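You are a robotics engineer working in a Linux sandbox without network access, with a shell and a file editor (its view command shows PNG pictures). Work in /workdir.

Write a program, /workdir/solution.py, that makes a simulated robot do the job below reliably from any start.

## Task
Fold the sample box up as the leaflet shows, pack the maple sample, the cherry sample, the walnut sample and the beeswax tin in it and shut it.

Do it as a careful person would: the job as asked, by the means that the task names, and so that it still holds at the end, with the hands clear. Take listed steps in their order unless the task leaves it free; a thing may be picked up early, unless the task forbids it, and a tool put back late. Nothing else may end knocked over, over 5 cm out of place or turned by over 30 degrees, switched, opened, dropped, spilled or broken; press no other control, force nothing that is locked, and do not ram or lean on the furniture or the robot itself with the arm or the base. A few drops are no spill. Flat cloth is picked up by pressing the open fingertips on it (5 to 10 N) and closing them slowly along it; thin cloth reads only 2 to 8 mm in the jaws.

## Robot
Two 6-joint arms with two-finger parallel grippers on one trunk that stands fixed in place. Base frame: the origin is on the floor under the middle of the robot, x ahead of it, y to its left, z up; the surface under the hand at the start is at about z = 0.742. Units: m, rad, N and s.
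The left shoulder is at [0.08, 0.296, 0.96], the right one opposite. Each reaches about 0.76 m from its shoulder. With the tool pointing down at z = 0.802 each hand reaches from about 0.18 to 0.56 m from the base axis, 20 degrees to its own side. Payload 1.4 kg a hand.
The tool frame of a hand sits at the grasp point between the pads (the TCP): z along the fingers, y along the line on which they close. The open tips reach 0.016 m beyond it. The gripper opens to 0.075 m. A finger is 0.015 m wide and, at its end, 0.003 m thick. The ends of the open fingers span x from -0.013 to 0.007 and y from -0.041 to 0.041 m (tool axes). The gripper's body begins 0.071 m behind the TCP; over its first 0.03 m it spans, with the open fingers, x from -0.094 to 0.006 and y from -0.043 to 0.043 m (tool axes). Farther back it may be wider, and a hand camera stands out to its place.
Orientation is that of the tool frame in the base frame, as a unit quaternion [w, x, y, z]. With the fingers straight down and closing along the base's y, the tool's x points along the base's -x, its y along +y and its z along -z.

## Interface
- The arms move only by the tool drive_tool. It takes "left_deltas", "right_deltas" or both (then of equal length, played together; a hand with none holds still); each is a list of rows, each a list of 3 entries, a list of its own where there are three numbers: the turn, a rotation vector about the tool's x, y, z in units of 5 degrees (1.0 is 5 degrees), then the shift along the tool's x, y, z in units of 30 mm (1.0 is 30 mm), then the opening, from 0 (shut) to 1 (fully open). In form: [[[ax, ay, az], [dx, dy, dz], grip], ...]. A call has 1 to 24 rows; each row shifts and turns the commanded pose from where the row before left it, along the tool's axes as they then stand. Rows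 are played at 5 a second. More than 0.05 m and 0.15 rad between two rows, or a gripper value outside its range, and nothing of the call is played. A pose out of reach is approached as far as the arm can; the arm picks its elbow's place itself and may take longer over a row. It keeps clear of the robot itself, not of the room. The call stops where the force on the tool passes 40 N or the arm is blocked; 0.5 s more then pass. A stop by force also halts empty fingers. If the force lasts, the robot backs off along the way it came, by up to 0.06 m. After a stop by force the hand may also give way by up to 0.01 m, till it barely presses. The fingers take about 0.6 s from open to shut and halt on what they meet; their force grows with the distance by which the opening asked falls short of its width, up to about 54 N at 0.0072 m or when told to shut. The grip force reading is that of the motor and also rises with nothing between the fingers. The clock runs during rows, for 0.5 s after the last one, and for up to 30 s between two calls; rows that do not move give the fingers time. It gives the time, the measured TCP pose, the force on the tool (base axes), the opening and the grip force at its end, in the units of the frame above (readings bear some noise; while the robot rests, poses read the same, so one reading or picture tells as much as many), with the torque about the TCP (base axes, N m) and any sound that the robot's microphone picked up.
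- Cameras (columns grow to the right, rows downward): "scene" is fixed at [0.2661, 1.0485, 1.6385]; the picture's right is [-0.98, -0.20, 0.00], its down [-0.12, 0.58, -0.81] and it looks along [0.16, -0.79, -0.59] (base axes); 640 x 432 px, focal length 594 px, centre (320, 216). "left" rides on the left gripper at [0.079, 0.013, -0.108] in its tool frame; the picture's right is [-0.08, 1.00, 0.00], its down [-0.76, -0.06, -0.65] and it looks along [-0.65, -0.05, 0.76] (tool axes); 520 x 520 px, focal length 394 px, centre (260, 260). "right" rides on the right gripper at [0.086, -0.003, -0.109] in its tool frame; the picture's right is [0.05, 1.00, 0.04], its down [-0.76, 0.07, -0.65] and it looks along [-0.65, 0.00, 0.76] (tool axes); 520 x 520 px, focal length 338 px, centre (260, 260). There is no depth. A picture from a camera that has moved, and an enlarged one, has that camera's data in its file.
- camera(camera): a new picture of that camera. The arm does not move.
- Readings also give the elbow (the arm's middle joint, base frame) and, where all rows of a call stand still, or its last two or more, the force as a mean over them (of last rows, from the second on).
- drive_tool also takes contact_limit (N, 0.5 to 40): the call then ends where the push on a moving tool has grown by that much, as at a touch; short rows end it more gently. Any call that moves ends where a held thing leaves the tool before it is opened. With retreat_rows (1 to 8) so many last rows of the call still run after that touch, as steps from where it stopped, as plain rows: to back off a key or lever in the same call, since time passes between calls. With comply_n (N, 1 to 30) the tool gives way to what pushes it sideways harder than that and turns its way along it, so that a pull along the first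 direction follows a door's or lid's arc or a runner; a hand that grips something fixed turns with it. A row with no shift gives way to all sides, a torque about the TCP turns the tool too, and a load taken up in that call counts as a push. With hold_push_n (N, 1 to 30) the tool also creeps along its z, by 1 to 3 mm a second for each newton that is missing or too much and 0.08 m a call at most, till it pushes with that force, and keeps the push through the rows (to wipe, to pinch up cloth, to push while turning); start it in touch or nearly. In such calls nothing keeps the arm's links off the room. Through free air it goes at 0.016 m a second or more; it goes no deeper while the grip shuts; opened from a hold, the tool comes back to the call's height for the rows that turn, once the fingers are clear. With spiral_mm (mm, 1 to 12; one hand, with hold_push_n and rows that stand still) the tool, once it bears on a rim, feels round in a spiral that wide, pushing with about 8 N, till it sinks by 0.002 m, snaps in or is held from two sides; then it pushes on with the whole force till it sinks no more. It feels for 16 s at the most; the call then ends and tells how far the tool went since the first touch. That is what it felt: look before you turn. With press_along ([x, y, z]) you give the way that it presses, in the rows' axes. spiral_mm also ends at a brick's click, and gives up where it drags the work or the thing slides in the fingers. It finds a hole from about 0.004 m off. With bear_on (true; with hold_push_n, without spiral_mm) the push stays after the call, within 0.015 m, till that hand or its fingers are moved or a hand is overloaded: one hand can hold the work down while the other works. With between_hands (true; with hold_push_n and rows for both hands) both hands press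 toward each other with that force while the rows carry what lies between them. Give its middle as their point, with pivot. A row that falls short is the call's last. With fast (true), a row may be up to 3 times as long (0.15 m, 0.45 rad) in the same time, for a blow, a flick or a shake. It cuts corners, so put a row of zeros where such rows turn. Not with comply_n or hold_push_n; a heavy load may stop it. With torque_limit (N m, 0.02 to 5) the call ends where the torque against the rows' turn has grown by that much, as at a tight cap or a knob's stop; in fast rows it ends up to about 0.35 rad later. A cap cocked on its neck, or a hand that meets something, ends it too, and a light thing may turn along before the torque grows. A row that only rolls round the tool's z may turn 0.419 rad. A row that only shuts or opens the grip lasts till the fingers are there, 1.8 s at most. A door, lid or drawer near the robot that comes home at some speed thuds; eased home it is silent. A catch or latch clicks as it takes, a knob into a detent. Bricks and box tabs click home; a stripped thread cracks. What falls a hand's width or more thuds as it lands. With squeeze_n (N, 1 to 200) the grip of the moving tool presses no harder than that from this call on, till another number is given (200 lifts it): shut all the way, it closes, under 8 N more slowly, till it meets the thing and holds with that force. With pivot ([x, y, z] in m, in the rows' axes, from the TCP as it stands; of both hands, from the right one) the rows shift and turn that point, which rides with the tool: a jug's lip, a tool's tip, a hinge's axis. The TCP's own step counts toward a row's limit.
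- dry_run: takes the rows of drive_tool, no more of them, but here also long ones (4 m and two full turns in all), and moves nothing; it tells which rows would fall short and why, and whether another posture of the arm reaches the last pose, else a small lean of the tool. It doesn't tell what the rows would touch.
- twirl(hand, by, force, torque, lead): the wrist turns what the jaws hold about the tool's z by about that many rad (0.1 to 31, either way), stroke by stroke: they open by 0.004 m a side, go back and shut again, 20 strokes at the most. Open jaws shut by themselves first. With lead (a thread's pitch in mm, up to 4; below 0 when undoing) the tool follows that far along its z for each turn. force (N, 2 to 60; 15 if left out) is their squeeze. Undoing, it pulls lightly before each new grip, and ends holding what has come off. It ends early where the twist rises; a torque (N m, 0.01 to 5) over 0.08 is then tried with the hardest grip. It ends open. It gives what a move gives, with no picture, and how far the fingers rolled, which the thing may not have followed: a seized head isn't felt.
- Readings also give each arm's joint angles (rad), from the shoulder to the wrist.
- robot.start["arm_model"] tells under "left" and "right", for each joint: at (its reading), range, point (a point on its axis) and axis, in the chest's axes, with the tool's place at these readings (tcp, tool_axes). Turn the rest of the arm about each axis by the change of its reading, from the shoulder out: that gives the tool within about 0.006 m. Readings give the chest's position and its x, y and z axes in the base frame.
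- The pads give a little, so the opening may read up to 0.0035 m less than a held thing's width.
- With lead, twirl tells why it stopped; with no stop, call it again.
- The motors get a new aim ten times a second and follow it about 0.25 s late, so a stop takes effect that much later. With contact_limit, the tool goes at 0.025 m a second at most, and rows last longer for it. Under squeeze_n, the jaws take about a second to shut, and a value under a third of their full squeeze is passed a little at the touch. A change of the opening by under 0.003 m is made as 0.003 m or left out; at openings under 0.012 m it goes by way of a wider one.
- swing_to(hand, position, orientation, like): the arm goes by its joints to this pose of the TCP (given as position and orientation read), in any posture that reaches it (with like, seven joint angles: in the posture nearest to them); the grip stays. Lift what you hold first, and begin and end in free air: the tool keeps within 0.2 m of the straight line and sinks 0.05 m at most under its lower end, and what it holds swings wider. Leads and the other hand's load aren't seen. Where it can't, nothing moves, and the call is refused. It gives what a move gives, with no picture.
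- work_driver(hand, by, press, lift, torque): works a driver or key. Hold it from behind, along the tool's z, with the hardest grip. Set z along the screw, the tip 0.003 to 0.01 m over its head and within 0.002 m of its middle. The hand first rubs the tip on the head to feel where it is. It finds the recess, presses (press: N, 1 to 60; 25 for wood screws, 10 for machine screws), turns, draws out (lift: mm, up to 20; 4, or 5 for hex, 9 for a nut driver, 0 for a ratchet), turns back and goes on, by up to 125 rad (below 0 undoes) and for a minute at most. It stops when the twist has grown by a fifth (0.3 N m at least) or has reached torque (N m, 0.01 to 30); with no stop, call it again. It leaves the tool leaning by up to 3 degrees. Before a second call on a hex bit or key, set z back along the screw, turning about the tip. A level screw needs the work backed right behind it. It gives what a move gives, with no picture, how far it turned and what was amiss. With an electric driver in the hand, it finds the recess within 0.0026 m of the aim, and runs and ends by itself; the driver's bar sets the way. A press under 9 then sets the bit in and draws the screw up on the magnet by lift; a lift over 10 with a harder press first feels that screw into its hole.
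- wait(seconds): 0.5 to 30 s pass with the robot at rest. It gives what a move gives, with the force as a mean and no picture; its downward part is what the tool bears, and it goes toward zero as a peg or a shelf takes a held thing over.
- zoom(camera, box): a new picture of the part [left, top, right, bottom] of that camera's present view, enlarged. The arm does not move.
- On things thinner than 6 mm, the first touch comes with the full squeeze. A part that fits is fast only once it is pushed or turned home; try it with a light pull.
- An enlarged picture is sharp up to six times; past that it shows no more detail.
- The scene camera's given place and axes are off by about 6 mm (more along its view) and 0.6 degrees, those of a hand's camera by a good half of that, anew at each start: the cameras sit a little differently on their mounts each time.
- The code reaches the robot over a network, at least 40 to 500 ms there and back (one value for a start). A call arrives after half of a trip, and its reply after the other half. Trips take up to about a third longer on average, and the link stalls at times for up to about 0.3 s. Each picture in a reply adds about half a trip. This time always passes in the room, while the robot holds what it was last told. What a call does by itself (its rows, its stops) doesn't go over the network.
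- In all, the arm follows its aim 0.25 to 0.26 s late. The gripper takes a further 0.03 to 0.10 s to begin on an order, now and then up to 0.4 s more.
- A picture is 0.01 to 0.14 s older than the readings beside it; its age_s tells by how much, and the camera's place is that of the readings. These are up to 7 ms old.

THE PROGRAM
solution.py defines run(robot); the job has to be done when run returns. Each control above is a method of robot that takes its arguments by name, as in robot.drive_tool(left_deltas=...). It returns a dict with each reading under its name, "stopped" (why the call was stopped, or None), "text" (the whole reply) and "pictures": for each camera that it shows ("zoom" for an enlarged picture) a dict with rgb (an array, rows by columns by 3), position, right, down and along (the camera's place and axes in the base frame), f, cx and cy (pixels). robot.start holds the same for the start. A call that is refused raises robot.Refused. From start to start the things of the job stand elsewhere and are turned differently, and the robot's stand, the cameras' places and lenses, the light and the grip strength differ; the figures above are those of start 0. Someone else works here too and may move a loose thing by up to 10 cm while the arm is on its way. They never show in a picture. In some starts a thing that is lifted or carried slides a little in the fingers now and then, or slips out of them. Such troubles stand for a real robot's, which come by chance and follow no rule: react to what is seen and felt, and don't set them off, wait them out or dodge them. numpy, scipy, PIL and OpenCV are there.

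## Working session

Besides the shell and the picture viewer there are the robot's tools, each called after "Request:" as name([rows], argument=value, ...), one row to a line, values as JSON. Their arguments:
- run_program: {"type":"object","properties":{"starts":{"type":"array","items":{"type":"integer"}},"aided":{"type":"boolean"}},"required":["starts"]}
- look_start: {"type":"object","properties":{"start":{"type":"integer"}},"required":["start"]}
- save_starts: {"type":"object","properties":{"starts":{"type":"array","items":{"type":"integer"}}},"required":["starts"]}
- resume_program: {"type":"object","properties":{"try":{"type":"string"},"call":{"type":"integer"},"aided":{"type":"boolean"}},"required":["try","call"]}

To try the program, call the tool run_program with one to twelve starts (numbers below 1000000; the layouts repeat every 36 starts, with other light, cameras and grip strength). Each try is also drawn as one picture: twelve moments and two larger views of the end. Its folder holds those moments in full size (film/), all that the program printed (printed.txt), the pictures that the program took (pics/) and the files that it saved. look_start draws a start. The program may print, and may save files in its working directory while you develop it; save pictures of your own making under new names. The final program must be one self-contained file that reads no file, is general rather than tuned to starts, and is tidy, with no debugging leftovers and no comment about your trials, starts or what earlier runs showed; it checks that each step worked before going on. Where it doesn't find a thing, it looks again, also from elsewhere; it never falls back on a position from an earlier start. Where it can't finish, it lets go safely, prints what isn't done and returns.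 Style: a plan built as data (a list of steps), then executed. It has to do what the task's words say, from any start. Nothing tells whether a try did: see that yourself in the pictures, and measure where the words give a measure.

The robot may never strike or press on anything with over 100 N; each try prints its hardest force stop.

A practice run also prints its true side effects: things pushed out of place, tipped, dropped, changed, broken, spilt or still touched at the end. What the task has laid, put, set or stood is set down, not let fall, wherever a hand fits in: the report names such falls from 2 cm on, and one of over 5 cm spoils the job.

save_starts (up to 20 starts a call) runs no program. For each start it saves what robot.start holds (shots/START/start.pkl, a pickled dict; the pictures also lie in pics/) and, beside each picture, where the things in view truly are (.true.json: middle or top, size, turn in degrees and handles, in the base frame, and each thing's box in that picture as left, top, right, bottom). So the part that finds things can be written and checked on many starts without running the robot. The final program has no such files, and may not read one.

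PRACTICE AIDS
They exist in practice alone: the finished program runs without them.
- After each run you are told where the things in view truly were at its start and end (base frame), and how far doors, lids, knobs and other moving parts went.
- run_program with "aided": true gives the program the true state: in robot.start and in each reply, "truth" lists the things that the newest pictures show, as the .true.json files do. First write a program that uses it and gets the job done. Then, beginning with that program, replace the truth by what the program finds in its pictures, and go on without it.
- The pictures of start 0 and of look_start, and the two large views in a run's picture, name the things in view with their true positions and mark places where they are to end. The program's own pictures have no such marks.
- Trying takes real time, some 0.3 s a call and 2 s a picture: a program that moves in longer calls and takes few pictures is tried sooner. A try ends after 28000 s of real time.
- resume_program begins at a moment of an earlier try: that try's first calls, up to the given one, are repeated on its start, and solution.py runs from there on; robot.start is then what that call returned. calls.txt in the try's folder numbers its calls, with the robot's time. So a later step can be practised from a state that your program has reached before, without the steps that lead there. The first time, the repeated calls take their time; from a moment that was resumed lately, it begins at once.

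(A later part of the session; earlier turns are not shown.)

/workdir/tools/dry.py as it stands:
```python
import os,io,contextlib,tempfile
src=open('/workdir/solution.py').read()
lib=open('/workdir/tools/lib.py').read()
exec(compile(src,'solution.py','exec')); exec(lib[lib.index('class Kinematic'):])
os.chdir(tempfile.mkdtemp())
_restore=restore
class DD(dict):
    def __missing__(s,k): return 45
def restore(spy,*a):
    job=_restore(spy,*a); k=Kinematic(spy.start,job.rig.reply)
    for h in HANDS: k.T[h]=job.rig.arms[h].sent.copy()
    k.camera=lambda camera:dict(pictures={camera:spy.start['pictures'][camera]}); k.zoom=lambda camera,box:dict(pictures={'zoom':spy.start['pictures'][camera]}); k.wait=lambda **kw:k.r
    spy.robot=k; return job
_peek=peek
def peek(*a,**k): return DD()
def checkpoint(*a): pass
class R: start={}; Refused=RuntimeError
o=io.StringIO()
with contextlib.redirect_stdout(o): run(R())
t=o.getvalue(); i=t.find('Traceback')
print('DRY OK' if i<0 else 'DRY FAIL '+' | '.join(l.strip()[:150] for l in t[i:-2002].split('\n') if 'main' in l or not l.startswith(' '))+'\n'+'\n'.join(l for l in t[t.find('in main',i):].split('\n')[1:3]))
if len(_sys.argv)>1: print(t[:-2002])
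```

```bash
cd /workdir && cat src/head.py src/kin.py src/arm.py src/rig.py
```

```text
import sys as _sys
class _M:
    def __init__(s,g): s.__dict__=g
__name__='sol'; _sys.modules['sol']=_M(globals())
import numpy as np
import cv2
from scipy.optimize import least_squares
from scipy.spatial.distance import cdist
from scipy.spatial.transform import Rotation

# ---------------------------------------------------------------- geometry

HANDS = ("left", "right")
JOINTS = [0, 1, 3, 4, 5, 6]
EX, EY, EZ = np.eye(3)


def vec(*values):
    return np.array(values, float)


def unit(v):
    v = np.asarray(v, float)
    return v / np.linalg.norm(v)


def rot(rotvec):
    return cv2.Rodrigues(np.asarray(rotvec, float))[0]


def rotvec_of(matrix):
    return Rotation.from_matrix(matrix).as_rotvec()


def turn(axis, degrees):
    return rot(unit(axis) * np.radians(degrees))


def pose(rotation=None, position=(0, 0, 0)):
    T = np.eye(4)
    if rotation is not None:
        T[:3, :3] = rotation
    T[:3, 3] = position
    return T


def inverse(T):
    return pose(T[:3, :3].T, -T[:3, :3].T @ T[:3, 3])


def apply(T, points):
    return np.asarray(points, float) @ T[:3, :3].T + T[:3, 3]


def about(point, rotation):
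    """The motion that turns space about a point."""
    return pose(rotation, point - rotation @ point)


def blend(A, B, share):
    step = rotvec_of(A[:3, :3].T @ B[:3, :3])
    return pose(A[:3, :3] @ rot(step * share), A[:3, 3] + (B[:3, 3] - A[:3, 3]) * share)


def difference(A, B):
    """Shift and turn, in the outer frame, that lead from pose A to pose B."""
    return np.concatenate([B[:3, 3] - A[:3, 3], rotvec_of(B[:3, :3] @ A[:3, :3].T)])


def read_pose(reply, hand):
    w, x, y, z = reply[hand + "_orientation"]
    return pose(Rotation.from_quat([x, y, z, w]).as_matrix(), reply[hand + "_position"])


def read_joints(reply, hand):
    return np.array(reply[hand + "_joint angles"], float)[JOINTS]


class Chain:
    """Kinematics of one arm, as its motors see it."""

    def __init__(self, start, hand):
        model = start["arm_model"][hand]
        chest = pose(np.array(start["chest axes"], float).T, start["chest position"])
        self.rest = np.array(model["at"])[JOINTS]
        self.low, self.high = np.array(model["range"])[JOINTS].T
        self.points = apply(chest, np.array(model["point"])[JOINTS])
        self.axes = np.array([unit(chest[:3, :3] @ model["axis"][j]) for j in JOINTS])
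        axes = Rotation.from_matrix(chest[:3, :3] @ np.array(model["tool_axes"]).T).as_matrix()
        self.tool = pose(axes, apply(chest, model["tcp"]))

    def links(self, q):
        """How each link has moved from the posture of the model."""
        T, out = np.eye(4), []
        for point, axis, angle in zip(self.points, self.axes, q - self.rest):
            T = T @ about(point, rot(axis * angle))
            out.append(T)
        return out

    def frames(self, q):
        """The tool's pose, and a point and the direction of each joint's axis."""
        links = self.links(q)
        points = np.array([apply(T, p) for T, p in zip(links, self.points)])
        axes = np.array([T[:3, :3] @ a for T, a in zip(links, self.axes)])
        return links[-1] @ self.tool, points, axes

    def forward(self, q):
        return self.links(q)[-1] @ self.tool

    def jacobian(self, q):
        T, points, axes = self.frames(q)
        return T, np.vstack([np.cross(axes, T[:3, 3] - points).T, axes.T])

    def solve(self, goal, seed, margin=0.0):
        """Joint angles near seed that reach the pose, and what is left over (m)."""
        q = np.array(seed, float)
        weight = vec(1, 1, 1, 0.2, 0.2, 0.2)
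        for _ in range(60):
            T, J = self.jacobian(q)
            miss = difference(T, goal) * weight
            if np.linalg.norm(miss) < 2e-5:
                break
            J = J * weight[:, None]
            step = np.linalg.solve(J.T @ J + 1e-5 * np.eye(6), J.T @ miss)
            step *= min(1.0, 0.4 / np.abs(step).max())
            before, q = q, np.clip(q + step, self.low + margin, self.high - margin)
            if np.abs(q - before).max() < 1e-5:
                break
        return q, np.linalg.norm(miss)


# ---------------------------------------------------------------- arms

# Kinds of error between an arm's readings and its true place: slots and usual size.
OFFSET, GAIN, SAG, PLAY, FOOT, MOUNT, LENGTH = (slice(6 * k, 6 * k + 6) for k in range(7))
ERROR_SPREAD = np.concatenate([
    np.radians([1.0, 1.0, 1.0, 2.5, 2.5, 2.5]),
    [0.006] * 6,
    np.radians([0.01, 0.08, 0.08, 0.3, 0.3, 0.01]),
    np.radians([0.05, 0.01, 0.01, 0.08, 0.08, 0.08]),
    [0.005] * 3, np.radians([1.0, 1.2, 0.3]),
    [0.003] * 3, np.radians([0.4] * 3),
    [0.003] * 6])
ERROR_USUAL = np.zeros(len(ERROR_SPREAD))
ERROR_USUAL[SAG] = np.radians([0, 0.05, 0.05, 0.25, 0.25, 0])
ERROR_USUAL[PLAY] = np.radians([0.13, 0, 0, 0.12, 0.12, 0.05])
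LINK_WEIGHTS = vec(0, 14, 10, 4.5, 4, 7)
CARRIES = np.triu(np.ones((6, 6)))
STIFFNESS = vec(80, 80, 80, 10, 10, 10)
FRICTION = vec(0.3, 0.8, 0.8, 0.07, 0.07, 0.07)


class Arm:
    """One arm: where its tool truly is for given motor angles, and the reverse."""

    def __init__(self, start, hand):
        self.hand = hand
        self.side = 1 if hand == "left" else -1
        self.chain = Chain(start, hand)
        self.errors = ERROR_USUAL.copy()
        self.mount = inverse(read_pose(start, hand)) @ camera_pose(start["pictures"][hand])
        self.sent = read_pose(start, hand)
        self.aim = self.chain.solve(self.sent, read_joints(start, hand))[0]
        self.grip = min(1.0, start[hand + "_finger_gap"] / 0.0745)
        self.swing = 0.0

    load = np.zeros(6)

    def frames(self, q, errors=None, swing=0.0):
        """True pose of the tool, true joint points and axes."""
        e = self.errors if errors is None else errors
        T, points, axes = self.chain.frames(q)
        middles = (points + np.vstack([points[1:], apply(T, (-0.04, 0, -0.05))])) / 2
        lever = CARRIES @ (middles * LINK_WEIGHTS[:, None]) - points * (CARRIES @ LINK_WEIGHTS)[:, None]
        load = lever[:, 0] * axes[:, 1] - lever[:, 1] * axes[:, 0]
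        lean = np.tanh(load / 0.05)
        lean[0] = -swing
        bent = q + e[OFFSET] + e[GAIN] * (q - vec(0.5, 0.6, 1.4, 1, 1.5, 0)) + e[SAG] * load + e[PLAY] * lean
        T, points, axes = self.chain.frames(bent)
        T[:3, 3] += e[LENGTH] @ np.diff(np.vstack([points, T[:3, 3]]), axis=0)
        foot = about(points[0], rot(e[FOOT][3:]))
        foot[:3, 3] += e[FOOT][:3]
        return foot @ T, apply(foot, points), axes @ foot[:3, :3].T

    def tool(self, q):
        return self.frames(q)[0]

    def camera_on_tool(self, errors=None):
        e = (self.errors if errors is None else errors)[MOUNT]
        return self.mount @ pose(rot(e[3:]), e[:3])

    def solve(self, goal, seed, margin=0.02):
        """Motor angles that bring the tool truly to the pose, and what is left over (m)."""
        q, miss = np.array(seed, float), 0.0
        for _ in range(4):
            before = q
            q, miss = self.chain.solve(goal @ inverse(self.tool(q)) @ self.chain.forward(q), q, margin)
            if np.abs(q - before).max() < 4e-3:
                break
        return q, miss


# ---------------------------------------------------------------- the robot

class Failure(Exception):
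    """A step can't be done."""


def tool_axes(along, x_hint):
    """Orientation with the fingers along a direction and the camera's side toward another."""
    z = unit(along)
    x = unit(np.asarray(x_hint, float) - z * (z @ x_hint))
    return np.column_stack([x, np.cross(z, x), z])


class Goal:
    """A true pose of a tool, with the force that it exerts there at one of its points and the jaws' gap."""

    def __init__(self, place, force=(0, 0, 0), point=(0, 0, 0), gap=None, rows=1):
        self.pose, self.gap, self.rows = place, gap, rows
        self.load = np.concatenate([force, np.cross(place[:3, :3] @ point, force)])


class Rig:
    """Moves the arms to true poses and takes pictures from true places."""

    def __init__(self, robot):
        self.robot = robot
        self.reply = robot.start
        self.arms = {hand: Arm(robot.start, hand) for hand in HANDS}
        self.scene = View(robot.start["pictures"]["scene"], "scene")

    def joints(self, hand):
        """The motor angles, sharpened by the finer reading of the tool's position."""
        q = read_joints(self.reply, hand)
        T, J = self.arms[hand].chain.jacobian(q)
        return q + np.linalg.pinv(J[:3], 0.05) @ (self.reply[hand + "_position"] - T[:3, 3])

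    def tool(self, hand):
        arm = self.arms[hand]
        return arm.frames(self.joints(hand), swing=arm.swing)[0]

    def aim(self, hand):
        return self.arms[hand].tool(self.arms[hand].aim)

    def gap(self, hand):
        return self.reply[hand + "_finger_gap"]

    def push(self, hand, point):
        """The force that a point of the tool exerts, from how far the joints trail their command."""
        chain, q = self.arms[hand].chain, self.joints(hand)
        T, points, axes = chain.frames(q)
        torques = STIFFNESS * (chain.solve(self.arms[hand].sent, q)[0] - q)
        levers = np.cross(axes, apply(T, point) - points)
        return np.linalg.lstsq(levers / FRICTION[:, None], torques / FRICTION, rcond=None)[0]

    def play(self, paths, **options):
        """Plays rows of (motor angles, load, opening). False if the robot stopped early."""
        count = max(len(path) for path in paths.values())
        for first in range(0, count, 24):
            deltas = {}
            for hand, path in paths.items():
                arm, rows = self.arms[hand], []
                for k in range(first, min(first + 24, count)):
                    q, arm.load, arm.grip = path[min(k, len(path) - 1)]
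                    T = arm.chain.forward(q + arm.chain.jacobian(q)[1].T @ arm.load / STIFFNESS)
                    step = inverse(arm.sent) @ T
                    rows.append([np.round(rotvec_of(step[:3, :3]) / np.radians(5), 6).tolist(),
                                 np.round(step[:3, 3] / 0.03, 6).tolist(), float(arm.grip)])
                    arm.swing = float(np.clip(arm.swing + (q[0] - arm.aim[0]) / 0.006, -1, 1))
                    arm.sent, arm.aim = T, q
                deltas[hand + "_deltas"] = rows
            self.reply = self.robot.drive_tool(**deltas, **options)
            if self.reply["stopped"] or "out of reach" in self.reply["text"]:
                for hand in HANDS if self.reply["stopped"] else paths:
                    arm = self.arms[hand]
                    arm.aim, arm.load = self.joints(hand), np.zeros(6)
                    arm.sent = arm.chain.forward(arm.aim)
                return False
        return True

    def move(self, goals, speed=0.15, rest=0, **options):
        """Takes tools along straight lines through lists of goals, in step with each other."""
        goals = {hand: way if isinstance(way, list) else [way] for hand, way in goals.items()}
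        paths = {hand: [(self.arms[hand].aim, self.arms[hand].load, self.arms[hand].grip)] for hand in goals}
        now = {hand: self.aim(hand) for hand in goals}
        for k in range(max(map(len, goals.values()))):
            ahead = {hand: way[k] for hand, way in goals.items() if k < len(way) and way[k] is not None}
            count = 1
            for hand, goal in ahead.items():
                step = difference(now[hand], goal.pose)
                count = max(count, goal.rows, int(np.ceil(max(
                    np.linalg.norm(step[:3]) / min(0.04, speed / 5), np.linalg.norm(step[3:]) / min(0.11, speed * 2),
                    np.linalg.norm(goal.load[:3] - paths[hand][-1][1][:3]) / 3))))
            for hand, path in paths.items():
                q, load, grip = path[-1]
                for share in np.arange(1, count + 1) / count:
                    if hand not in ahead:
                        path.append(path[-1])
                        continue
                    goal = ahead[hand]
                    q, miss = self.arms[hand].solve(blend(now[hand], goal.pose, share), q)
                    if miss > 0.004:
                        raise Failure(f"the {hand} hand can't reach its way")
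                    opening = grip if goal.gap is None else grip + (np.clip(goal.gap / 0.075, 0, 1) - grip) * share
                    path.append((q, load + (goal.load - load) * share, opening))
            now.update({hand: goal.pose for hand, goal in ahead.items()})
        return self.play({hand: path[1:] + [path[-1]] * rest for hand, path in paths.items()}, **options)

    def swing(self, postures):
        """Takes arms through lists of motor angles."""
        paths = {}
        for hand, stops in postures.items():
            arm, path = self.arms[hand], []
            stops = [arm.aim] + list(stops)
            fine = [a + (b - a) * share for a, b in zip(stops[:-1], stops[1:])
                    for share in np.linspace(0, 1, 2 + int(np.abs(b - a).max() / 0.012))[1:]]
            T, q, previous = arm.sent, arm.aim, arm.aim
            for ahead in fine:
                step = difference(T, arm.chain.forward(ahead))
                if np.linalg.norm(step[:3]) > 0.048 or np.linalg.norm(step[3:]) > 0.145 or np.abs(ahead - q).max() > 0.17:
                    path.append(previous)
                    T, q = arm.chain.forward(previous), previous
                previous = ahead
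            paths[hand] = [(q, np.zeros(6), arm.grip) for q in path + [stops[-1]]]
        return self.play(paths)

    def look(self, hand):
        arm = self.arms[hand]
        view = View(self.robot.camera(camera=hand)["pictures"][hand], hand, self.tool(hand) @ arm.camera_on_tool())
        view.joints, view.swing, view.gap = self.joints(hand), arm.swing, self.gap(hand)
        view.hidden = hand_outline(view, arm.camera_on_tool(), view.gap)
        return view

    def look_scene(self, points):
        """An enlarged picture of the part of the scene that holds these points."""
        pixels = self.scene.pixels(points)
        low = np.clip(pixels.min(axis=0) - 8, 0, self.scene.size - 60)
        high = np.clip(pixels.max(axis=0) + 8, low + 60, self.scene.size)
        reply = self.robot.zoom(camera="scene", box=[int(v) for v in (*low, *high)])
        return View(reply["pictures"]["zoom"], "scene", self.scene.place)


FINGER_MARK = vec(0.0048, 0, 0.0165) + 0.003 * vec(-0.84, 0, -0.54)
JOINT_SCATTER = np.radians([0.06, 0.04, 0.04, 0.07, 0.1, 0.12])


class Survey:
    """Sightings of the flat blank and the fingertips, and the arms' and cameras' errors that explain them."""

    def __init__(self, rig, blank):
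        self.rig = rig
        self.blank = blank
        self.sightings = []
        self.fingertips = {}
        self.scene_error = np.zeros(6)

    def add(self, view, found):
        seen, covariance = found
        covariance = covariance + np.diag(vec(2, 2, 2, 8, 8, 4) * 1e-4) ** 2
        if view.camera in HANDS:
            _, points, axes = self.rig.arms[view.camera].frames(view.joints)
            R = self.blank[:3, :3]
            J = np.vstack([(np.cross(axes, self.blank[:3, 3] - points) @ R).T, (axes @ R).T]) * JOINT_SCATTER
            covariance = covariance + J @ J.T
        self.sightings.append((view, seen, np.linalg.inv(np.linalg.cholesky(covariance))))

    def misses(self, camera, errors, blank):
        if camera == "scene":
            out = [errors / vec(0.006, 0.006, 0.012, 0.01, 0.01, 0.01)]
        else:
            arm = self.rig.arms[camera]
            out = [(errors - ERROR_USUAL) / ERROR_SPREAD]
            if camera in self.fingertips:
                view, travel, tips = self.fingertips[camera]
                marks = view.pixels(FINGER_MARK + np.outer([-0.5, 0.5], EY) * travel, arm.camera_on_tool(errors))
                thickness = (tips[3] - tips[2]) / 2
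                out.append((marks - [tips[0] + thickness, tips[1] - thickness]).ravel() / 0.4)
        for view, seen, weights in self.sightings:
            if view.camera == camera:
                place = (nudged(view.given, errors) if camera == "scene" else
                         arm.frames(view.joints, errors, view.swing)[0] @ arm.camera_on_tool(errors))
                out.append(weights @ difference(np.eye(4), inverse(blank) @ place @ seen))
        return np.concatenate(out)

    def solve(self):
        """Gauss-Newton over the blank's place and the errors of both arms and the scene camera."""
        def moved(step):
            return nudged(self.blank, vec(*step[:3], 0, 0, step[3]))
        errors = {"scene": self.scene_error, **{hand: arm.errors for hand, arm in self.rig.arms.items()}}
        ends = np.cumsum([4] + [len(e) for e in errors.values()])
        for _ in range(3):
            rows, values = [], []
            for (camera, e), first, last in zip(errors.items(), ends, ends[1:]):
                value = self.misses(camera, e, self.blank)
                J = np.zeros((len(value), ends[-1]))
                J[:, :4] = np.array([self.misses(camera, e, moved(d)) - value for d in 1e-6 * np.eye(4)]).T
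                J[:, first:last] = np.array([self.misses(camera, e + d, self.blank) - value
                                             for d in 1e-6 * np.eye(len(e))]).T
                trust = (1 + (value / 4) ** 2) ** -0.5
                rows.append(J * 1e6 * trust[:, None])
                values.append(value * trust)
            step = -np.linalg.lstsq(np.vstack(rows), np.concatenate(values), rcond=None)[0]
            self.blank = moved(step)
            for e, first, last in zip(errors.values(), ends, ends[1:]):
                e += step[first:last]
            if np.abs(step).max() < 2e-3:
                break
        self.rig.scene.place = nudged(self.rig.scene.given, self.scene_error)
```

```bash
cd /workdir && cat src/see.py src/space.py
```

```text
# ---------------------------------------------------------------- pictures

def camera_pose(picture):
    axes = np.array([picture["right"], picture["down"], picture["along"]], float).T
    return pose(Rotation.from_matrix(axes).as_matrix(), picture["position"])


def nudged(T, step):
    """The pose shifted and turned in its own axes."""
    return T @ pose(rot(step[3:6]), step[:3])


def sample(image, pixels):
    """Values of an image at places (column, row); the border repeats outside."""
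    flat = np.asarray(pixels, np.float32).reshape(-1, pixels.shape[-2] if pixels.ndim > 2 else 1, 2)
    values = cv2.remap(image, flat[..., 0], flat[..., 1], cv2.INTER_CUBIC, borderMode=cv2.BORDER_REPLICATE)
    return values.reshape(pixels.shape[:-1] + image.shape[2:])


class View:
    """A picture with the place it was taken from."""

    def __init__(self, picture, camera, place=None):
        self.camera = camera
        self.rgb = np.asarray(picture["rgb"], np.float32)
        self.f = picture["f"]
        self.centre = vec(picture["cx"] - 0.5, picture["cy"] - 0.5)
        self.size = vec(*self.rgb.shape[1::-1])
        self.given = camera_pose(picture)
        self.place = self.given if place is None else place
        self.smooth = cv2.GaussianBlur(self.rgb, (0, 0), 0.7)
        red, blue = self.smooth[..., 0], self.smooth[..., 2]
        self.red = np.ascontiguousarray(red)
        self.warmth = (red - blue) / (red + blue + 20)
        self.hidden = np.zeros(red.shape, np.uint8)

    def pixels(self, points, place=None):
        local = apply(inverse(self.place if place is None else place), points)
        return local[..., :2] / np.maximum(local[..., 2:], 1e-3) * self.f + self.centre

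    def shows(self, pixels):
        """Whether these places are in the picture and not behind the robot."""
        within = np.all((pixels > 2) & (pixels < self.size - 3), axis=-1)
        at = np.clip(np.round(pixels), 0, self.size - 1).astype(int)
        return within & (self.hidden[at[..., 1], at[..., 0]] == 0)

    def rays(self, pixels):
        flat = (np.asarray(pixels, float) - self.centre) / self.f
        return np.concatenate([flat, np.ones_like(flat[..., :1])], -1) @ self.place[:3, :3].T

    def on_level(self, pixels, height):
        rays = self.rays(pixels)
        return self.place[:3, 3] + rays * (height - self.place[2, 3]) / rays[..., 2:]


def hand_outline(view, camera_on_tool, gap):
    """Mask of the part of a hand camera's picture that its own gripper fills."""
    mask = np.zeros(view.rgb.shape[:2], np.uint8)
    for corners in gripper_solids(gap)[:5]:
        hull = cv2.convexHull(view.pixels(corners, camera_on_tool).astype(np.float32))
        cv2.fillConvexPoly(mask, np.clip(hull, -5000, 5000).astype(np.int32), 1)
    return cv2.dilate(mask, np.ones((13, 13), np.uint8))


def gripper_solids(gap):
    """Corner points (tool frame) of convex solids that cover a gripper."""
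    def slab(z, x_from, x_to, y_from, y_to):
        return [(x, y, z) for x in (x_from, x_to) for y in (y_from, y_to)]
    half = gap / 2
    end = slab(0.016, -0.006, 0.005, half, half + 0.003)
    middle = slab(-0.012, -0.021, 0.007, half, half + 0.008)
    root = slab(-0.065, -0.075, 0.008, half, half + 0.026)
    solids = [np.array(part) * (1, side, 1) for side in (1, -1) for part in (end + middle, middle + root)]
    wide = max(0.046, half + 0.028)
    solids.append(np.array(slab(-0.060, -0.096, 0.008, -wide, wide) + slab(-0.095, -0.096, 0.008, -wide, wide)))
    return solids


def find_fingertips(opened, shut, camera_on_tool):
    """Where the outer edges of the fingers end in a picture with open and one with shut jaws."""
    found = []
    for view, behind, y, sides in ((opened, shut, -0.039, [-1]), (opened, shut, 0.039, [1]),
                                   (shut, opened, 0.0, [-1, 1])):
        across, down = np.meshgrid(np.arange(-0.016, 0.016, 1e-4), np.arange(-0.012, 0.024, 1e-4))
        points = vec(0.005, y, 0.016) + across[..., None] * EY + down[..., None] * vec(-0.84, 0, -0.54)
        pixels = view.pixels(points, camera_on_tool)
        front, back = sample(view.smooth, pixels), sample(behind.smooth, pixels)
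        change = cv2.GaussianBlur(np.linalg.norm(front - back, axis=2), (0, 0), 2)
        level = np.percentile(change[200:260], 85)
        if level < 25:
            return None
        _, labels = cv2.connectedComponents((change > level / 2).astype(np.uint8))
        finger = labels == labels[300, np.argmax(cv2.blur(change, (61, 1))[300])]
        top = np.argmax(finger.any(axis=1))
        if not 20 < top < 220:
            return None
        for side in sides:
            ends = [np.nonzero(row)[0][-1 if side > 0 else 0] for row in finger[top + 15:top + 46]]
            found.append(pixels[top + 30, int(round(np.mean(ends)))])
    return np.array(found)


HALF_OUTLINE = np.array([
    (0, -187.3), (35, -187.3), (38, -190.3), (68, -190.3), (71, -187.3), (91, -187.3), (93.5, -139.5),
    (93.5, -132.5), (99.5, -132.5), (99.5, -137), (135.5, -137), (145.5, -117), (145.5, -78), (147.5, -78),
    (147.5, 78), (145.5, 78), (145.5, 117), (135.5, 137), (99.5, 137), (92, 138.5), (103, 142), (115, 151.5),
    (126, 167), (135, 186), (135, 262), (92, 278.7), (92, 285.5), (87.5, 285.5), (76, 328), (0, 328)]) / 1000
OUTLINE = np.vstack([HALF_OUTLINE, HALF_OUTLINE[::-1] * (-1, 1)])
CARD = 0.003


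def outline_samples():
    points, normals = [], []
    for a, b in zip(OUTLINE[:-1], OUTLINE[1:]):
        length = np.linalg.norm(b - a)
        for run in np.arange(0.003, length - 0.002, 0.003) if length > 0.015 else ():
            way = (b - a) / length
            points.append([*(a + way * run), CARD / 2])
            normals.append([way[1], -way[0], 0])
    return np.array(points), np.array(normals)


def match_blank(views, level, middle, reach, headings):
    """The pose of the flat blank that best fits the colours around a place, and how well (0 to 1)."""
    cell, radius = 0.004, 0.34
    steps = np.arange(-reach - radius, reach + radius, cell)
    x, y = np.meshgrid(middle[0] + steps, middle[1] + steps)
    ground = np.stack([x, y, np.full_like(x, level)], -1)
    evidence = np.zeros(x.shape, np.float32)
    for view in views:
        pixels = view.pixels(ground)
        warmth = sample(view.warmth, pixels)
        evidence += view.shows(pixels) * ((warmth > 0.09) * 1.0 - (warmth < -0.03))
    evidence = np.clip(evidence, -1, 1)
    size, centre = int(2 * radius / cell), vec(0, 0.07)
    best = (-1.0, None)
    for heading in headings:
        R = turn(EZ, heading)
        inside = np.zeros((size, size), np.uint8)
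        cv2.fillPoly(inside, [np.round(((OUTLINE - centre) @ R[:2, :2].T + radius) / cell).astype(np.int32)], 1)
        disc = cv2.getStructuringElement(cv2.MORPH_ELLIPSE, (13, 13))
        template = (2.0 * inside - cv2.dilate(inside, disc) - 0.7 * cv2.erode(inside, disc)).astype(np.float32)
        _, score, _, corner = cv2.minMaxLoc(cv2.matchTemplate(evidence, template, cv2.TM_CCORR))
        score /= np.abs(template).sum()
        if score > best[0]:
            place = ground[corner[1], corner[0]] + (radius, radius, 0) - R[:, :2] @ centre
            best = (score, pose(R, place))
    return best[1], best[0]


def fit_blank(view, guess, searches=(0.016, 0.010, 0.005, 0.003, 0.003)):
    """The flat blank's pose in the camera's frame, with its covariance, from the outline."""
    points, normals = outline_samples()
    index, B = np.arange(len(points)), guess
    for search in searches:
        offsets = np.linspace(-search, search, 49)
        pixels = view.pixels(apply(B, points[:, None] + normals[:, None] * offsets[:, None]))
        profile = sample(view.red if search < 0.004 else view.warmth, pixels)
        at = np.argmin(cv2.blur(np.gradient(profile, axis=1), (5, 1)), axis=1)
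        seen = pixels[index, at]
        outer, inner = (view.pixels(apply(B, points + normals * (offsets[at] + d)[:, None])) for d in (0.007, -0.004))
        warm_out, warm_in = sample(view.warmth, outer), sample(view.warmth, inner)
        good = (view.shows(outer) & view.shows(inner) & (warm_in - warm_out > 0.16) & (warm_out < 0.03)
                & (at > 2) & (at < 46))
        if good.sum() < 60:
            return None
        along = view.pixels(apply(B, points + 1e-3 * np.cross(EZ, normals))) - view.pixels(apply(B, points))
        across = (along[:, ::-1] * (1, -1) / np.linalg.norm(along, axis=1)[:, None])[good]

        def misses(step):
            gaps = seen[good] - view.pixels(apply(nudged(B, step), points[good]))
            return np.concatenate([(gaps * across).sum(axis=1), step * vec(1, 1, 1, 0.3, 0.3, 0.3) * 2e4 * search])
        fit = least_squares(misses, np.zeros(6), loss="cauchy", f_scale=150 * search)
        B = nudged(B, fit.x)
    if np.sum(np.abs(fit.fun[:-6]) < 0.7) < max(60, 0.7 * good.sum()):
        return None
    return inverse(view.place) @ B, 0.5 * np.linalg.inv(fit.jac[:-6].T @ fit.jac[:-6] + np.eye(6))


# ---------------------------------------------------------------- free space

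def hand_balls(gap, camera):
    """Balls (x, y, z, radius in the tool frame) that cover a hand and its camera."""
    half = gap / 2
    finger = [(-0.001, 0.0015, 0.012, 0.005), (-0.004, 0.002, 0.002, 0.009), (-0.008, 0.004, -0.014, 0.014),
              (-0.008, 0.008, -0.034, 0.015), (-0.028, 0.008, -0.036, 0.015), (-0.008, 0.013, -0.062, 0.019),
              (-0.033, 0.013, -0.060, 0.018), (-0.058, 0.013, -0.063, 0.018), (-0.082, 0.013, -0.070, 0.018)]
    balls = [(x, side * (half + y), z, r) for side in (1, -1) for x, y, z, r in finger]
    balls += [(x, y, -0.085, 0.026) for x in (-0.013, -0.044, -0.075) for y in (-0.026, 0.026)]
    balls += [(-0.044, 0, -0.115, 0.036), (-0.044, 0, -0.15, 0.036), (-0.044, 0, -0.185, 0.04), (-0.085, 0, -0.11, 0.02)]
    rod = vec(-0.02, 0, -0.125)
    balls += [(*(rod + (camera - rod) * share), 0.011) for share in (0.2, 0.4, 0.6, 0.8)]
    return np.array(balls + [(*(camera + vec(0.008, 0, -0.01)), 0.021)])


def arm_balls(arm, q, gap):
    """Balls (base frame) that cover an arm from the shoulder to the fingertips."""
    T, points, axes = arm.frames(q)
    hand = hand_balls(gap, arm.mount[:3, 3])
    hand[:, :3] = apply(T, hand[:, :3])
    forearm = points[2] + rot(-axes[2] * 1.33) @ unit(points[3] - points[2]) * 0.06
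    links = [(*(a + (b - a) * share), radius) for a, b, count, radius in
             ((points[1], points[2], 6, 0.046), (forearm, points[3], 7, 0.041), (points[3], points[4], 3, 0.042))
             for share in np.linspace(0, 1, count)]
    return np.vstack([hand, links[1:]])


class Block:
    """An obstacle: a cuboid given by its pose and its extent in that frame."""

    def __init__(self, place, low, high):
        self.into = inverse(place)
        self.middle, self.half = (vec(*high) + low) / 2, (vec(*high) - low) / 2

    def clearance(self, balls):
        beyond = np.abs(apply(self.into, balls[:, :3]) - self.middle) - self.half
        return np.min(np.linalg.norm(np.maximum(beyond, 0), axis=1) + np.minimum(beyond.max(axis=1), 0) - balls[:, 3])


class Balls:
    """An obstacle made of balls."""

    def __init__(self, balls):
        self.balls = balls

    def clearance(self, balls):
        return np.min(cdist(balls[:, :3], self.balls[:, :3]) - balls[:, 3:] - self.balls[:, 3])


TRUNK = [Block(np.eye(4), (-0.2, -0.42, 0.83), (0.13, 0.42, 0.895)),
         Block(np.eye(4), (-0.12, -0.06, 0.0), (0.03, 0.06, 1.6))]


def find_way(arm, goal, gap, obstacles, wish=0.025):
    """Motor angles to pass through from the arm's aim to a goal, clear of the obstacles; None if there's no way."""
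    def room(q):
        balls = arm_balls(arm, q, gap)
        return min(obstacle.clearance(balls) for obstacle in obstacles)

    start = arm.aim
    ends = [(q, min(wish, room(q) - 0.002)) for q in (start, goal)]

    def free(q):
        return room(q) > min([wish] + [least + 0.04 * np.abs(q - end).max() for end, least in ends])

    def straight(a, b):
        shares = np.linspace(0, 1, 2 + int(np.abs(b - a) @ vec(1, 1, 1, 0.6, 0.5, 0.35) / 0.05))[1:]
        return all(free(a + (b - a) * share) for share in random.permutation(shares))

    random = np.random.default_rng(0)
    if straight(start, goal):
        return [goal]
    trees = [[(start, None)], [(goal, None)]]
    for attempt in range(1500):
        tree, other = trees[attempt % 2], trees[1 - attempt % 2]
        spread = min(1.0, 0.2 + attempt / 150) * vec(0.5, 0.6, 0.6, 0.7, 0.6, 0.7)
        aim = start + (goal - start) * random.uniform() + random.normal(size=6) * spread - vec(0, 0.2, 0, 0, 0, 0)
        near = min(tree, key=lambda node: np.abs(node[0] - aim).sum())
        q = near[0] + (aim - near[0]) * random.choice([0.25, 0.5, 1.0])
        q = np.clip(q, arm.chain.low + SAFE_FROM_LOW, arm.chain.high - SAFE_FROM_HIGH)
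        if not straight(near[0], q):
            continue
        tree.append((q, near))
        for link in (other[0], min(other, key=lambda node: np.abs(node[0] - q).sum())):
            if straight(q, link[0]):
                halves = []
                for node in (tree[-1], link)[::1 - 2 * (attempt % 2)]:
                    halves.append([])
                    while node:
                        halves[-1].append(node[0])
                        node = node[1]
                stops, way = halves[0][::-1] + halves[1], []
                while len(stops) > 1:
                    stops = stops[next(k for k in range(len(stops) - 1, 0, -1) if k == 1 or straight(stops[0], stops[k])):]
                    way.append(stops[0])
                return way
    return None


SAFE_FROM_LOW = vec(0.1, 0.3, 0.35, 0.1, 0.3, 0.05)
SAFE_FROM_HIGH = vec(0.1, 0.1, 0.3, 0.03, 0.3, 0.05)
```

```bash
cd /workdir && cat src/job0.py src/dev.py exp/e6.py exp/e7.py tools/lib.py
```

```text
class Job:
    def __init__(self, robot):
        self.rig = Rig(robot)
        self.table = 0.742
        self.fixed = [Block(np.eye(4), (0.68, -0.4, 0), (1, 0.2, 1.05))]
        self.box = None

    def obstacles(self, hand):
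        other = self.rig.arms[HANDS[hand == "left"]]
        return TRUNK + self.fixed + [Block(np.eye(4), (0.1, -2, 0), (2, 2, self.table)),
                                     Balls(arm_balls(other, other.aim, other.grip * 0.075))]

    def travel(self, hand, q, extra=()):
        arm = self.rig.arms[hand]
        way = find_way(arm, q, arm.grip * 0.075, self.obstacles(hand) + list(extra))
        if way is None or not self.rig.swing({hand: way}):
            raise Failure(f"the {hand} arm finds no free way")

    def park(self, hand):
        self.travel(hand, vec(-0.3, -0.7, 2.2, 1.2, 1.57, 0))

    def survey_postures(self, hand, blank, count):
        arm, random = self.rig.arms[hand], np.random.default_rng(1)
        obstacles, points = self.obstacles(hand), apply(blank, outline_samples()[0])
        view = View(self.rig.robot.start["pictures"][hand], hand)
        view.hidden = hand_outline(view, arm.mount, 0)
        found = []
        for _ in range(6000):
            q = random.uniform((-0.3, -0.2, 0.5, -0.2, 0.7, -1.9), (1.4, 1.3, 2.4, 1.5, 2.4, 1.9))
            T = arm.chain.forward(q)
            if not 0.08 < T[2, 3] - self.table < 0.2 or np.linalg.norm(T[:2, 3] - blank[:2, 3]) > 0.25:
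                continue
            seen = points[view.shows(view.pixels(points, T @ arm.mount))]
            if len(seen) > 170 and np.linalg.svd(seen - seen.mean(axis=0))[1][1] > 0.07 * len(seen) ** 0.5:
                balls = arm_balls(arm, q, 0)
                if min(o.clearance(balls) - (0.01 if o in TRUNK else 0.06) for o in obstacles) > 0:
                    found.append(q)
        chosen = [arm.aim]
        for _ in range(count):
            chosen.append(found[np.argmax(cdist(found, chosen, w=vec(3, 3, 2, 2, 3, 0.5)).min(axis=1))])
        order, rest = [chosen[0]], chosen[1:]
        while rest:
            order.append(rest.pop(np.argmin(cdist(rest, order[-1:]))))
        print('candidates', len(found))
        return order[1:]

    def survey(self):
        rig = self.rig
        views = [rig.scene] + [View(rig.robot.start["pictures"][hand], hand) for hand in HANDS]
        blank, _ = match_blank(views, self.table, (0.45, 0), 0.3, range(0, 360, 4))
        survey = Survey(rig, blank)

        def sight(view):
            heading = np.degrees(np.arctan2(survey.blank[1, 0], survey.blank[0, 0]))
            guess, _ = match_blank([view], survey.blank[2, 3], apply(survey.blank, (0, 0.07, 0)), 0.06,
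                                   heading + np.arange(-10, 11, 2))
            found = fit_blank(view, guess)
            if found:
                d = difference(survey.blank, view.place @ found[0]); print(view.camera, d[:3]*1000, np.degrees(d[3:]))
                survey.add(view, found)
                survey.solve()
            else: print('no fit', view.camera)
            return found

        for hand in HANDS:
            self.park(hand)
        sight(rig.look_scene(apply(blank, outline_samples()[0] * 1.15)))
        for hand in HANDS:
            arm = rig.arms[hand]
            place = apply(survey.blank, (0, 0.05, 0.085))
            way = unit((place - arm.chain.points[0]) * (1, 1, 0))
            q, miss = arm.solve(pose(tool_axes(-EZ, -way), place - way * 0.07), vec(0.6, 0.5, 1.4, 1, 1.57, 0))
            self.travel(hand, q)
            rig.move({hand: Goal(rig.aim(hand), gap=0.075)}, rest=2)
            opened = rig.look(hand)
            rig.move({hand: Goal(rig.aim(hand), gap=0.0)}, rest=2)
            shut = rig.look(hand)
            tips = find_fingertips(opened, shut, arm.mount); print(tips, opened.gap, shut.gap)
            survey.fingertips[hand] = (opened, opened.gap - shut.gap, tips)
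            sight(shut)
            for q in self.survey_postures(hand, survey.blank, 10):
                self.travel(hand, q, [Block(np.eye(4), (0.1, -2, 0), (2, 2, self.table + 0.035))])
                sight(rig.look(hand))
            self.park(hand)
        self.box = survey.blank
        self.table = self.box[2, 3] - CARD / 2


import pickle, time, os, traceback
np.set_printoptions(precision=1,suppress=True,linewidth=200)
class Spy:
    """Logs every call."""
    def __init__(s,robot):
        s.robot=robot; s.start=robot.start; s.Refused=robot.Refused; s.log=[]; s.n=0; s.tag=''; s.last=robot.start; s.truth={}; s.job=None
    def __getattr__(s,name):
        f=getattr(s.robot,name)
        def call(**kw):
            s.n+=1
            r=f(**kw)
            if 'clock' in r:
                s.last=r; s.log.append(dict(kind='move',n=s.n,tag=s.tag,grip={h:a.grip for h,a in s.job.rig.arms.items()} if s.job else None,load={h:a.load for h,a in s.job.rig.arms.items()} if s.job else None,sent={h:a.sent.copy() for h,a in s.job.rig.arms.items()} if s.job else None,aim={h:a.aim.copy() for h,a in s.job.rig.arms.items()} if s.job else None,r={k:v for k,v in r.items() if k not in('pictures','truth')}))
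                extra=[l for l in r['text'].split('\n') if not l.startswith(('left_','right_','clock','chest','left joints','right joints'))]
                if extra: print('   [%d]'%s.n,' | '.join(extra)[:300])
            for k,p in (r.get('pictures') or {}).items():
                if r.get('truth'): s.truth={t['name'].replace('sample box ',''):t for t in r['truth']}
                s.log.append(dict(kind='pic',n=s.n,cam=kw.get('camera',k),tag=s.tag,pic=p,truth=s.truth,r={k:v for k,v in s.last.items() if k not in('pictures','truth')}))
            return r
        return call
def angles(spy):
    T=spy.truth; b=T.get('sample box')
    return ' '.join('%s=%g'%(''.join(w[0] for w in n.split()) if n!='lid' else 'lid',t['now']) for n,t in sorted(T.items()) if 'now' in t and abs(t['now'])>0.4)+(' box %s %s tilt %s'%(b['centre'],b['yaw'],b['tilt']) if b else '')
def checkpoint(job,name):
    spy=job.rig.robot; job.rig.robot=None
    pickle.dump((job,spy.n,spy.start),open('ck_%s.pkl'%name,'wb')); job.rig.robot=spy
    print('CHECKPOINT',name,'call',spy.n,'clock',spy.last['clock'])
def restore(spy,path,later=None):
    import glob
    job,n,start=pickle.load(open(glob.glob('/workdir/runs/'+path.replace('/','*/ck_')+'.pkl')[0],'rb'))
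    job.rig.robot=spy; job.rig.reply=spy.start if 'clock' in spy.start else job.rig.reply; spy.last=job.rig.reply; spy.start=start; spy.n=n; spy.job=job
    if later:
        r,n=later.split(':'); spy.n=int(n); e=[e for e in pickle.load(open(glob.glob('/workdir/runs/'+r+'*/log.pkl')[0],'rb'))['log'] if e['kind']=='move' and e['n']<=int(n)][-1]
        job.rig.reply=spy.last=e['r']
        for h,a in job.rig.arms.items(): a.sent=e['sent'][h]; a.aim=e['aim'][h]; a.grip=e.get('grip',{}).get(h,min(1,e['r'][h+'_finger_gap']/.075)); a.load=e.get('load',{}).get(h,np.zeros(6))
    return job
def run(robot):
    spy=Spy(robot)
    try: main(spy)
    except Exception: traceback.print_exc(file=_sys.stdout)
    finally:
        pickle.dump(dict(start=spy.start,log=spy.log),open('log.pkl','wb'))
        print('.'*2000)

TIP=vec(-0.001,0,0.016)
def at(R,p,tip=TIP,F=(0,0,0),gap=None,rows=1): return (pose(R,np.asarray(p,float)/1000-R@tip),vec(*F),tip,None if gap is None else gap/1000,rows)
def goto(job,h,g):
    arm=job.rig.arms[h]; q,m=arm.solve(job.box@g[0],vec(0.5,0.5,1.4,1,1.57,0))
    assert m<1e-3,('no reach',np.degrees(q),m)
    job.travel(h,q)
def mv(job,speed=0.1,rest=2,opts={},**goals):
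    G=lambda g: None if g is None else Goal(job.box@g[0],job.box[:3,:3]@g[1],*g[2:])
    return job.rig.move({h:[G(x) for x in (g if isinstance(g,list) else [g])] for h,g in goals.items()},speed=speed,rest=rest,**opts)
def snap(job,tag,cams=('scene',),c=(0,0,0.03),r=0.13):
    rig=job.rig; spy=rig.robot; spy.tag=tag; T={}
    for cam in cams:
        if cam=='scene': rig.look_scene(apply(job.box,vec(*c)+r*np.array([[1,0,0],[-1,0,0],[0,1,0],[0,-1,0],[0,0,0.5]])))
        else: spy.camera(camera=cam)
        T.update(spy.truth)
    spy.truth=T
    print(f'[{spy.n}] {tag}:',angles(spy)); st(job)
def st(job):
    rig=job.rig
    print('      ',*[f"{h[0]} {apply(inverse(job.box)@rig.tool(h),TIP)*1000} F{job.box[:3,:3].T@rig.reply.get(h+'_mean force',rig.reply[h+'_force'])} g{rig.gap(h)*1000:.1f}" for h in HANDS])
def s1(job,h,tip=TIP,tag=''):
    rig=job.rig; B=inverse(job.box)
    print('   ',tag,h[0],'cmd',apply(B@rig.aim(h),tip)*1000,'is',apply(B@rig.tool(h),tip)*1000,'F',job.box[:3,:3].T@rig.reply.get(h+'_mean force',rig.reply[h+'_force']),'g%.1f'%(rig.gap(h)*1000),'push',job.box[:3,:3].T@rig.push(h,tip),'G',rig.reply[h+'_gripper_force'],'dR',np.degrees(B[:3,:3]@difference(rig.aim(h),rig.tool(h))[3:]))
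def peek(job,tag,cams=('scene',),c=(0,0,0.03),r=0.13):
    rig=job.rig; spy=rig.robot; spy.tag=tag; T={}
    for cam in cams:
        if cam=='scene': rig.look_scene(apply(job.box,vec(*c)+r*np.array([[1,0,0],[-1,0,0],[0,1,0],[0,-1,0],[0,0,0.5]])))
        else: spy.camera(camera=cam)
        T.update(spy.truth)
    spy.truth=T
    print(f'[{spy.n}] {tag}:',angles(spy))
    return {k:v.get('now') for k,v in T.items()}
def refit(job,h,full=False):
    v=job.rig.look(h)
    if _sys.argv[0].endswith('dry.py'): return
    hd=np.degrees(np.arctan2(job.box[1,0],job.box[0,0]))
    g,_=match_blank([v],job.box[2,3],apply(job.box,(0,0.07,0)),0.06,hd+np.arange(-14,15,2)); f=fit_blank(v,g)
    d=difference(np.eye(4),inverse(job.box)@v.place@f[0]); print('refit',d[:3]*1000,np.degrees(d[3:]))
    job.box=nudged(job.box,d if full else vec(d[0],d[1],0,0,0,d[5]))
def main(spy):
    job=restore(spy,'018/near'); rig=job.rig; h='right'
    R0=tool_axes((0,0,-1),EY); sg=np.sign(R0[0,1]); V=20
    inner=lambda g:vec(-0.001,-sg*g/2000,0.016); outer=lambda g:vec(-0.001,sg*g/2000,0.016)
    A=lambda roll,u,w,g,F=0,gap=None,rows=1:at(turn(EY,-roll)@R0,(u,V,w),inner(g),(0,0,-F),g if gap is None else gap,rows)
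    def where(): g=rig.gap(h)*1000; B=inverse(job.box)@rig.tool(h); return apply(B,inner(g))*1000,apply(B,outer(g))*1000,g
    def go(T,t='',**k):
        mv(job,**{h:T},speed=0.05,**k); i,o,g=where()
        print('   in',i,'out',o,'g%.1f G%.1f'%(g,rig.reply[h+'_gripper_force']),'F',job.box[:3,:3].T@rig.reply[h+'_force'],'T%.2f'%(job.box[:3,:3].T@rig.reply[h+'_wrist_torque'])[1],end=' ')
    S=lambda t:peek(job,t,(h,))
    goto(job,h,A(-2,88,30,64))
    go([A(-3,88,-1,64,rows=3),A(-3,88,2,64,14)]); S('down')
    rig.arms[h].grip=0
    go(A(-3,89,2,58,16,gap=0,rows=7),opts=dict(squeeze_n=7.9)); S('sq')
    go(A(-3,89,2,58,24,gap=0,rows=5),opts=dict(squeeze_n=15)); S('sq2')
    i,o,g0=where(); g0=max(g0,52); a=g0-51
    def K(th,gap=0,F=24):
        x,z=a+51*np.cos(np.radians(th)),51*np.sin(np.radians(th))-3
        return A(np.degrees(np.arctan2(z,x)),89,2,np.hypot(x,z),F,gap=gap,rows=3)
    for th in (8,16,24,32,38):
        go(K(th),opts=dict(squeeze_n=15+th/20)); r=S(str(th))
        if r['right side']<th/2: checkpoint(job,'slip'); return
    go(K(36,62,5)); S('open')
    go(A(20,92,40,70)); S('away')
    spy.wait(seconds=20); S('20s')
    RL=tool_axes((0.1,0.35,-1),-EY)
    goto(job,'left',at(RL,(30,-50,40))); mv(job,left=[at(RL,(30,-50,2)),at(RL,(30,-50,2),F=(0,0,-12))])
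    checkpoint(job,'away')
    R=tool_axes((-0.2,0,-1),EY)
    P=lambda a,r:at(R,(96.5+5+r*np.cos(np.radians(a)),60,r*np.sin(np.radians(a))),gap=0)
    go([at(R,(165,60,40),gap=0),at(R,(160,60,5))]); S('beside')
    go([at(R,(146,60,5)),P(25,42),P(45,40)]); S('45')
    for top in (70,90,105,120,135):
        go([P(top-20,38),P(top,38)]); S('push%d'%top); s1(job,h)
        go([P(top-20,38),P(top-45,40)]); S('rel')
        if top in(90,120): spy.wait(seconds=20); S('20s')
    checkpoint(job,'end')
def main(spy):
    job=restore(spy,'028/95','028:113'); rig=job.rig; h='right'
    def go(T,t='',**k): mv(job,**{h:T},speed=0.05,**k); s1(job,h)
    S=lambda t:peek(job,t,(h,)).get('right side')
    R=tool_axes((-0.3,0,-1),EY)
    def P(a,f=4,r=40):
        c,s=np.cos(np.radians(a)),np.sin(np.radians(a))
        return at(R,(96.5+r*c+4.5*s,30,r*s-3.5*c),F=(-0.8*f*s,0,f*c))
    for a in (125,135,145,155):
        go(P(a)); got=S('push%d'%a)
        if got<100: return
    go([P(a,0) for a in np.linspace(140,80,5)]+[at(R,(135,30,34))]); S('off')
    go([at(R,(112,30,32)),P(95,2,34),P(110,3,36),P(125,4,38),P(135),P(145),P(155)]); S('again'); spy.wait(seconds=30); S('held')
    go([P(a,0) for a in np.linspace(140,80,5)]+[at(R,(135,30,34))]); S('off')
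    checkpoint(job,'end')
import pickle,glob,json,time,sys
_name=__name__; exec(open('/workdir/src/head.py').read())
for _f in open('/workdir/src/ORDER').read().split(): exec(compile(open(f'/workdir/src/{_f}').read(),_f,'exec'))
np.set_printoptions(precision=2,suppress=True,linewidth=200)
def truth_of(s):
    T={}
    for c in ['scene','left','right']:
        for t in json.load(open(f'/workdir/shots/{s}/pics/000_{c}.true.json'))['things']: T[t['name']]=t
    return T
class Fake:
    def __init__(s,start): s.start=start
def start_of(s): return pickle.load(open(f'/workdir/shots/{s}/start.pkl','rb'))
class Kinematic:
    """Stand-in robot: perfect tracking, no pictures."""
    Refused=RuntimeError
    def __init__(s,start,last=None):
        s.start=start; s.r=dict(last or start); s.ch={h:Chain(start,h) for h in HANDS}; s.T={h:read_pose(s.r,h) for h in HANDS}; s.q={h:read_joints(s.r,h) for h in HANDS}; s.trace=[]
    def drive_tool(s,**kw):
        r=dict(s.r); n=0
        for h in HANDS:
            for a,d,g in kw.get(h+'_deltas',[]):
                a=np.radians(5)*np.array(a); d=0.03*np.array(d); assert np.linalg.norm(a)<=0.15 and np.linalg.norm(d)<=0.05,(a,d)
                s.T[h]=s.T[h]@pose(rot(a),d); s.q[h],e=s.ch[h].solve(s.T[h],s.q[h]); r[h+'_finger_gap']=g*0.075
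                n=len(kw[h+'_deltas'])
            r[h+'_position']=s.T[h][:3,3]; r[h+'_orientation']=np.roll(Rotation.from_matrix(s.T[h][:3,:3]).as_quat(),1); r[h+'_joint angles']=np.insert(s.q[h],2,0); r[h+'_mean force']=[0,0,0]
        r['clock']+=n*0.2+0.8; s.r=r; return r
```

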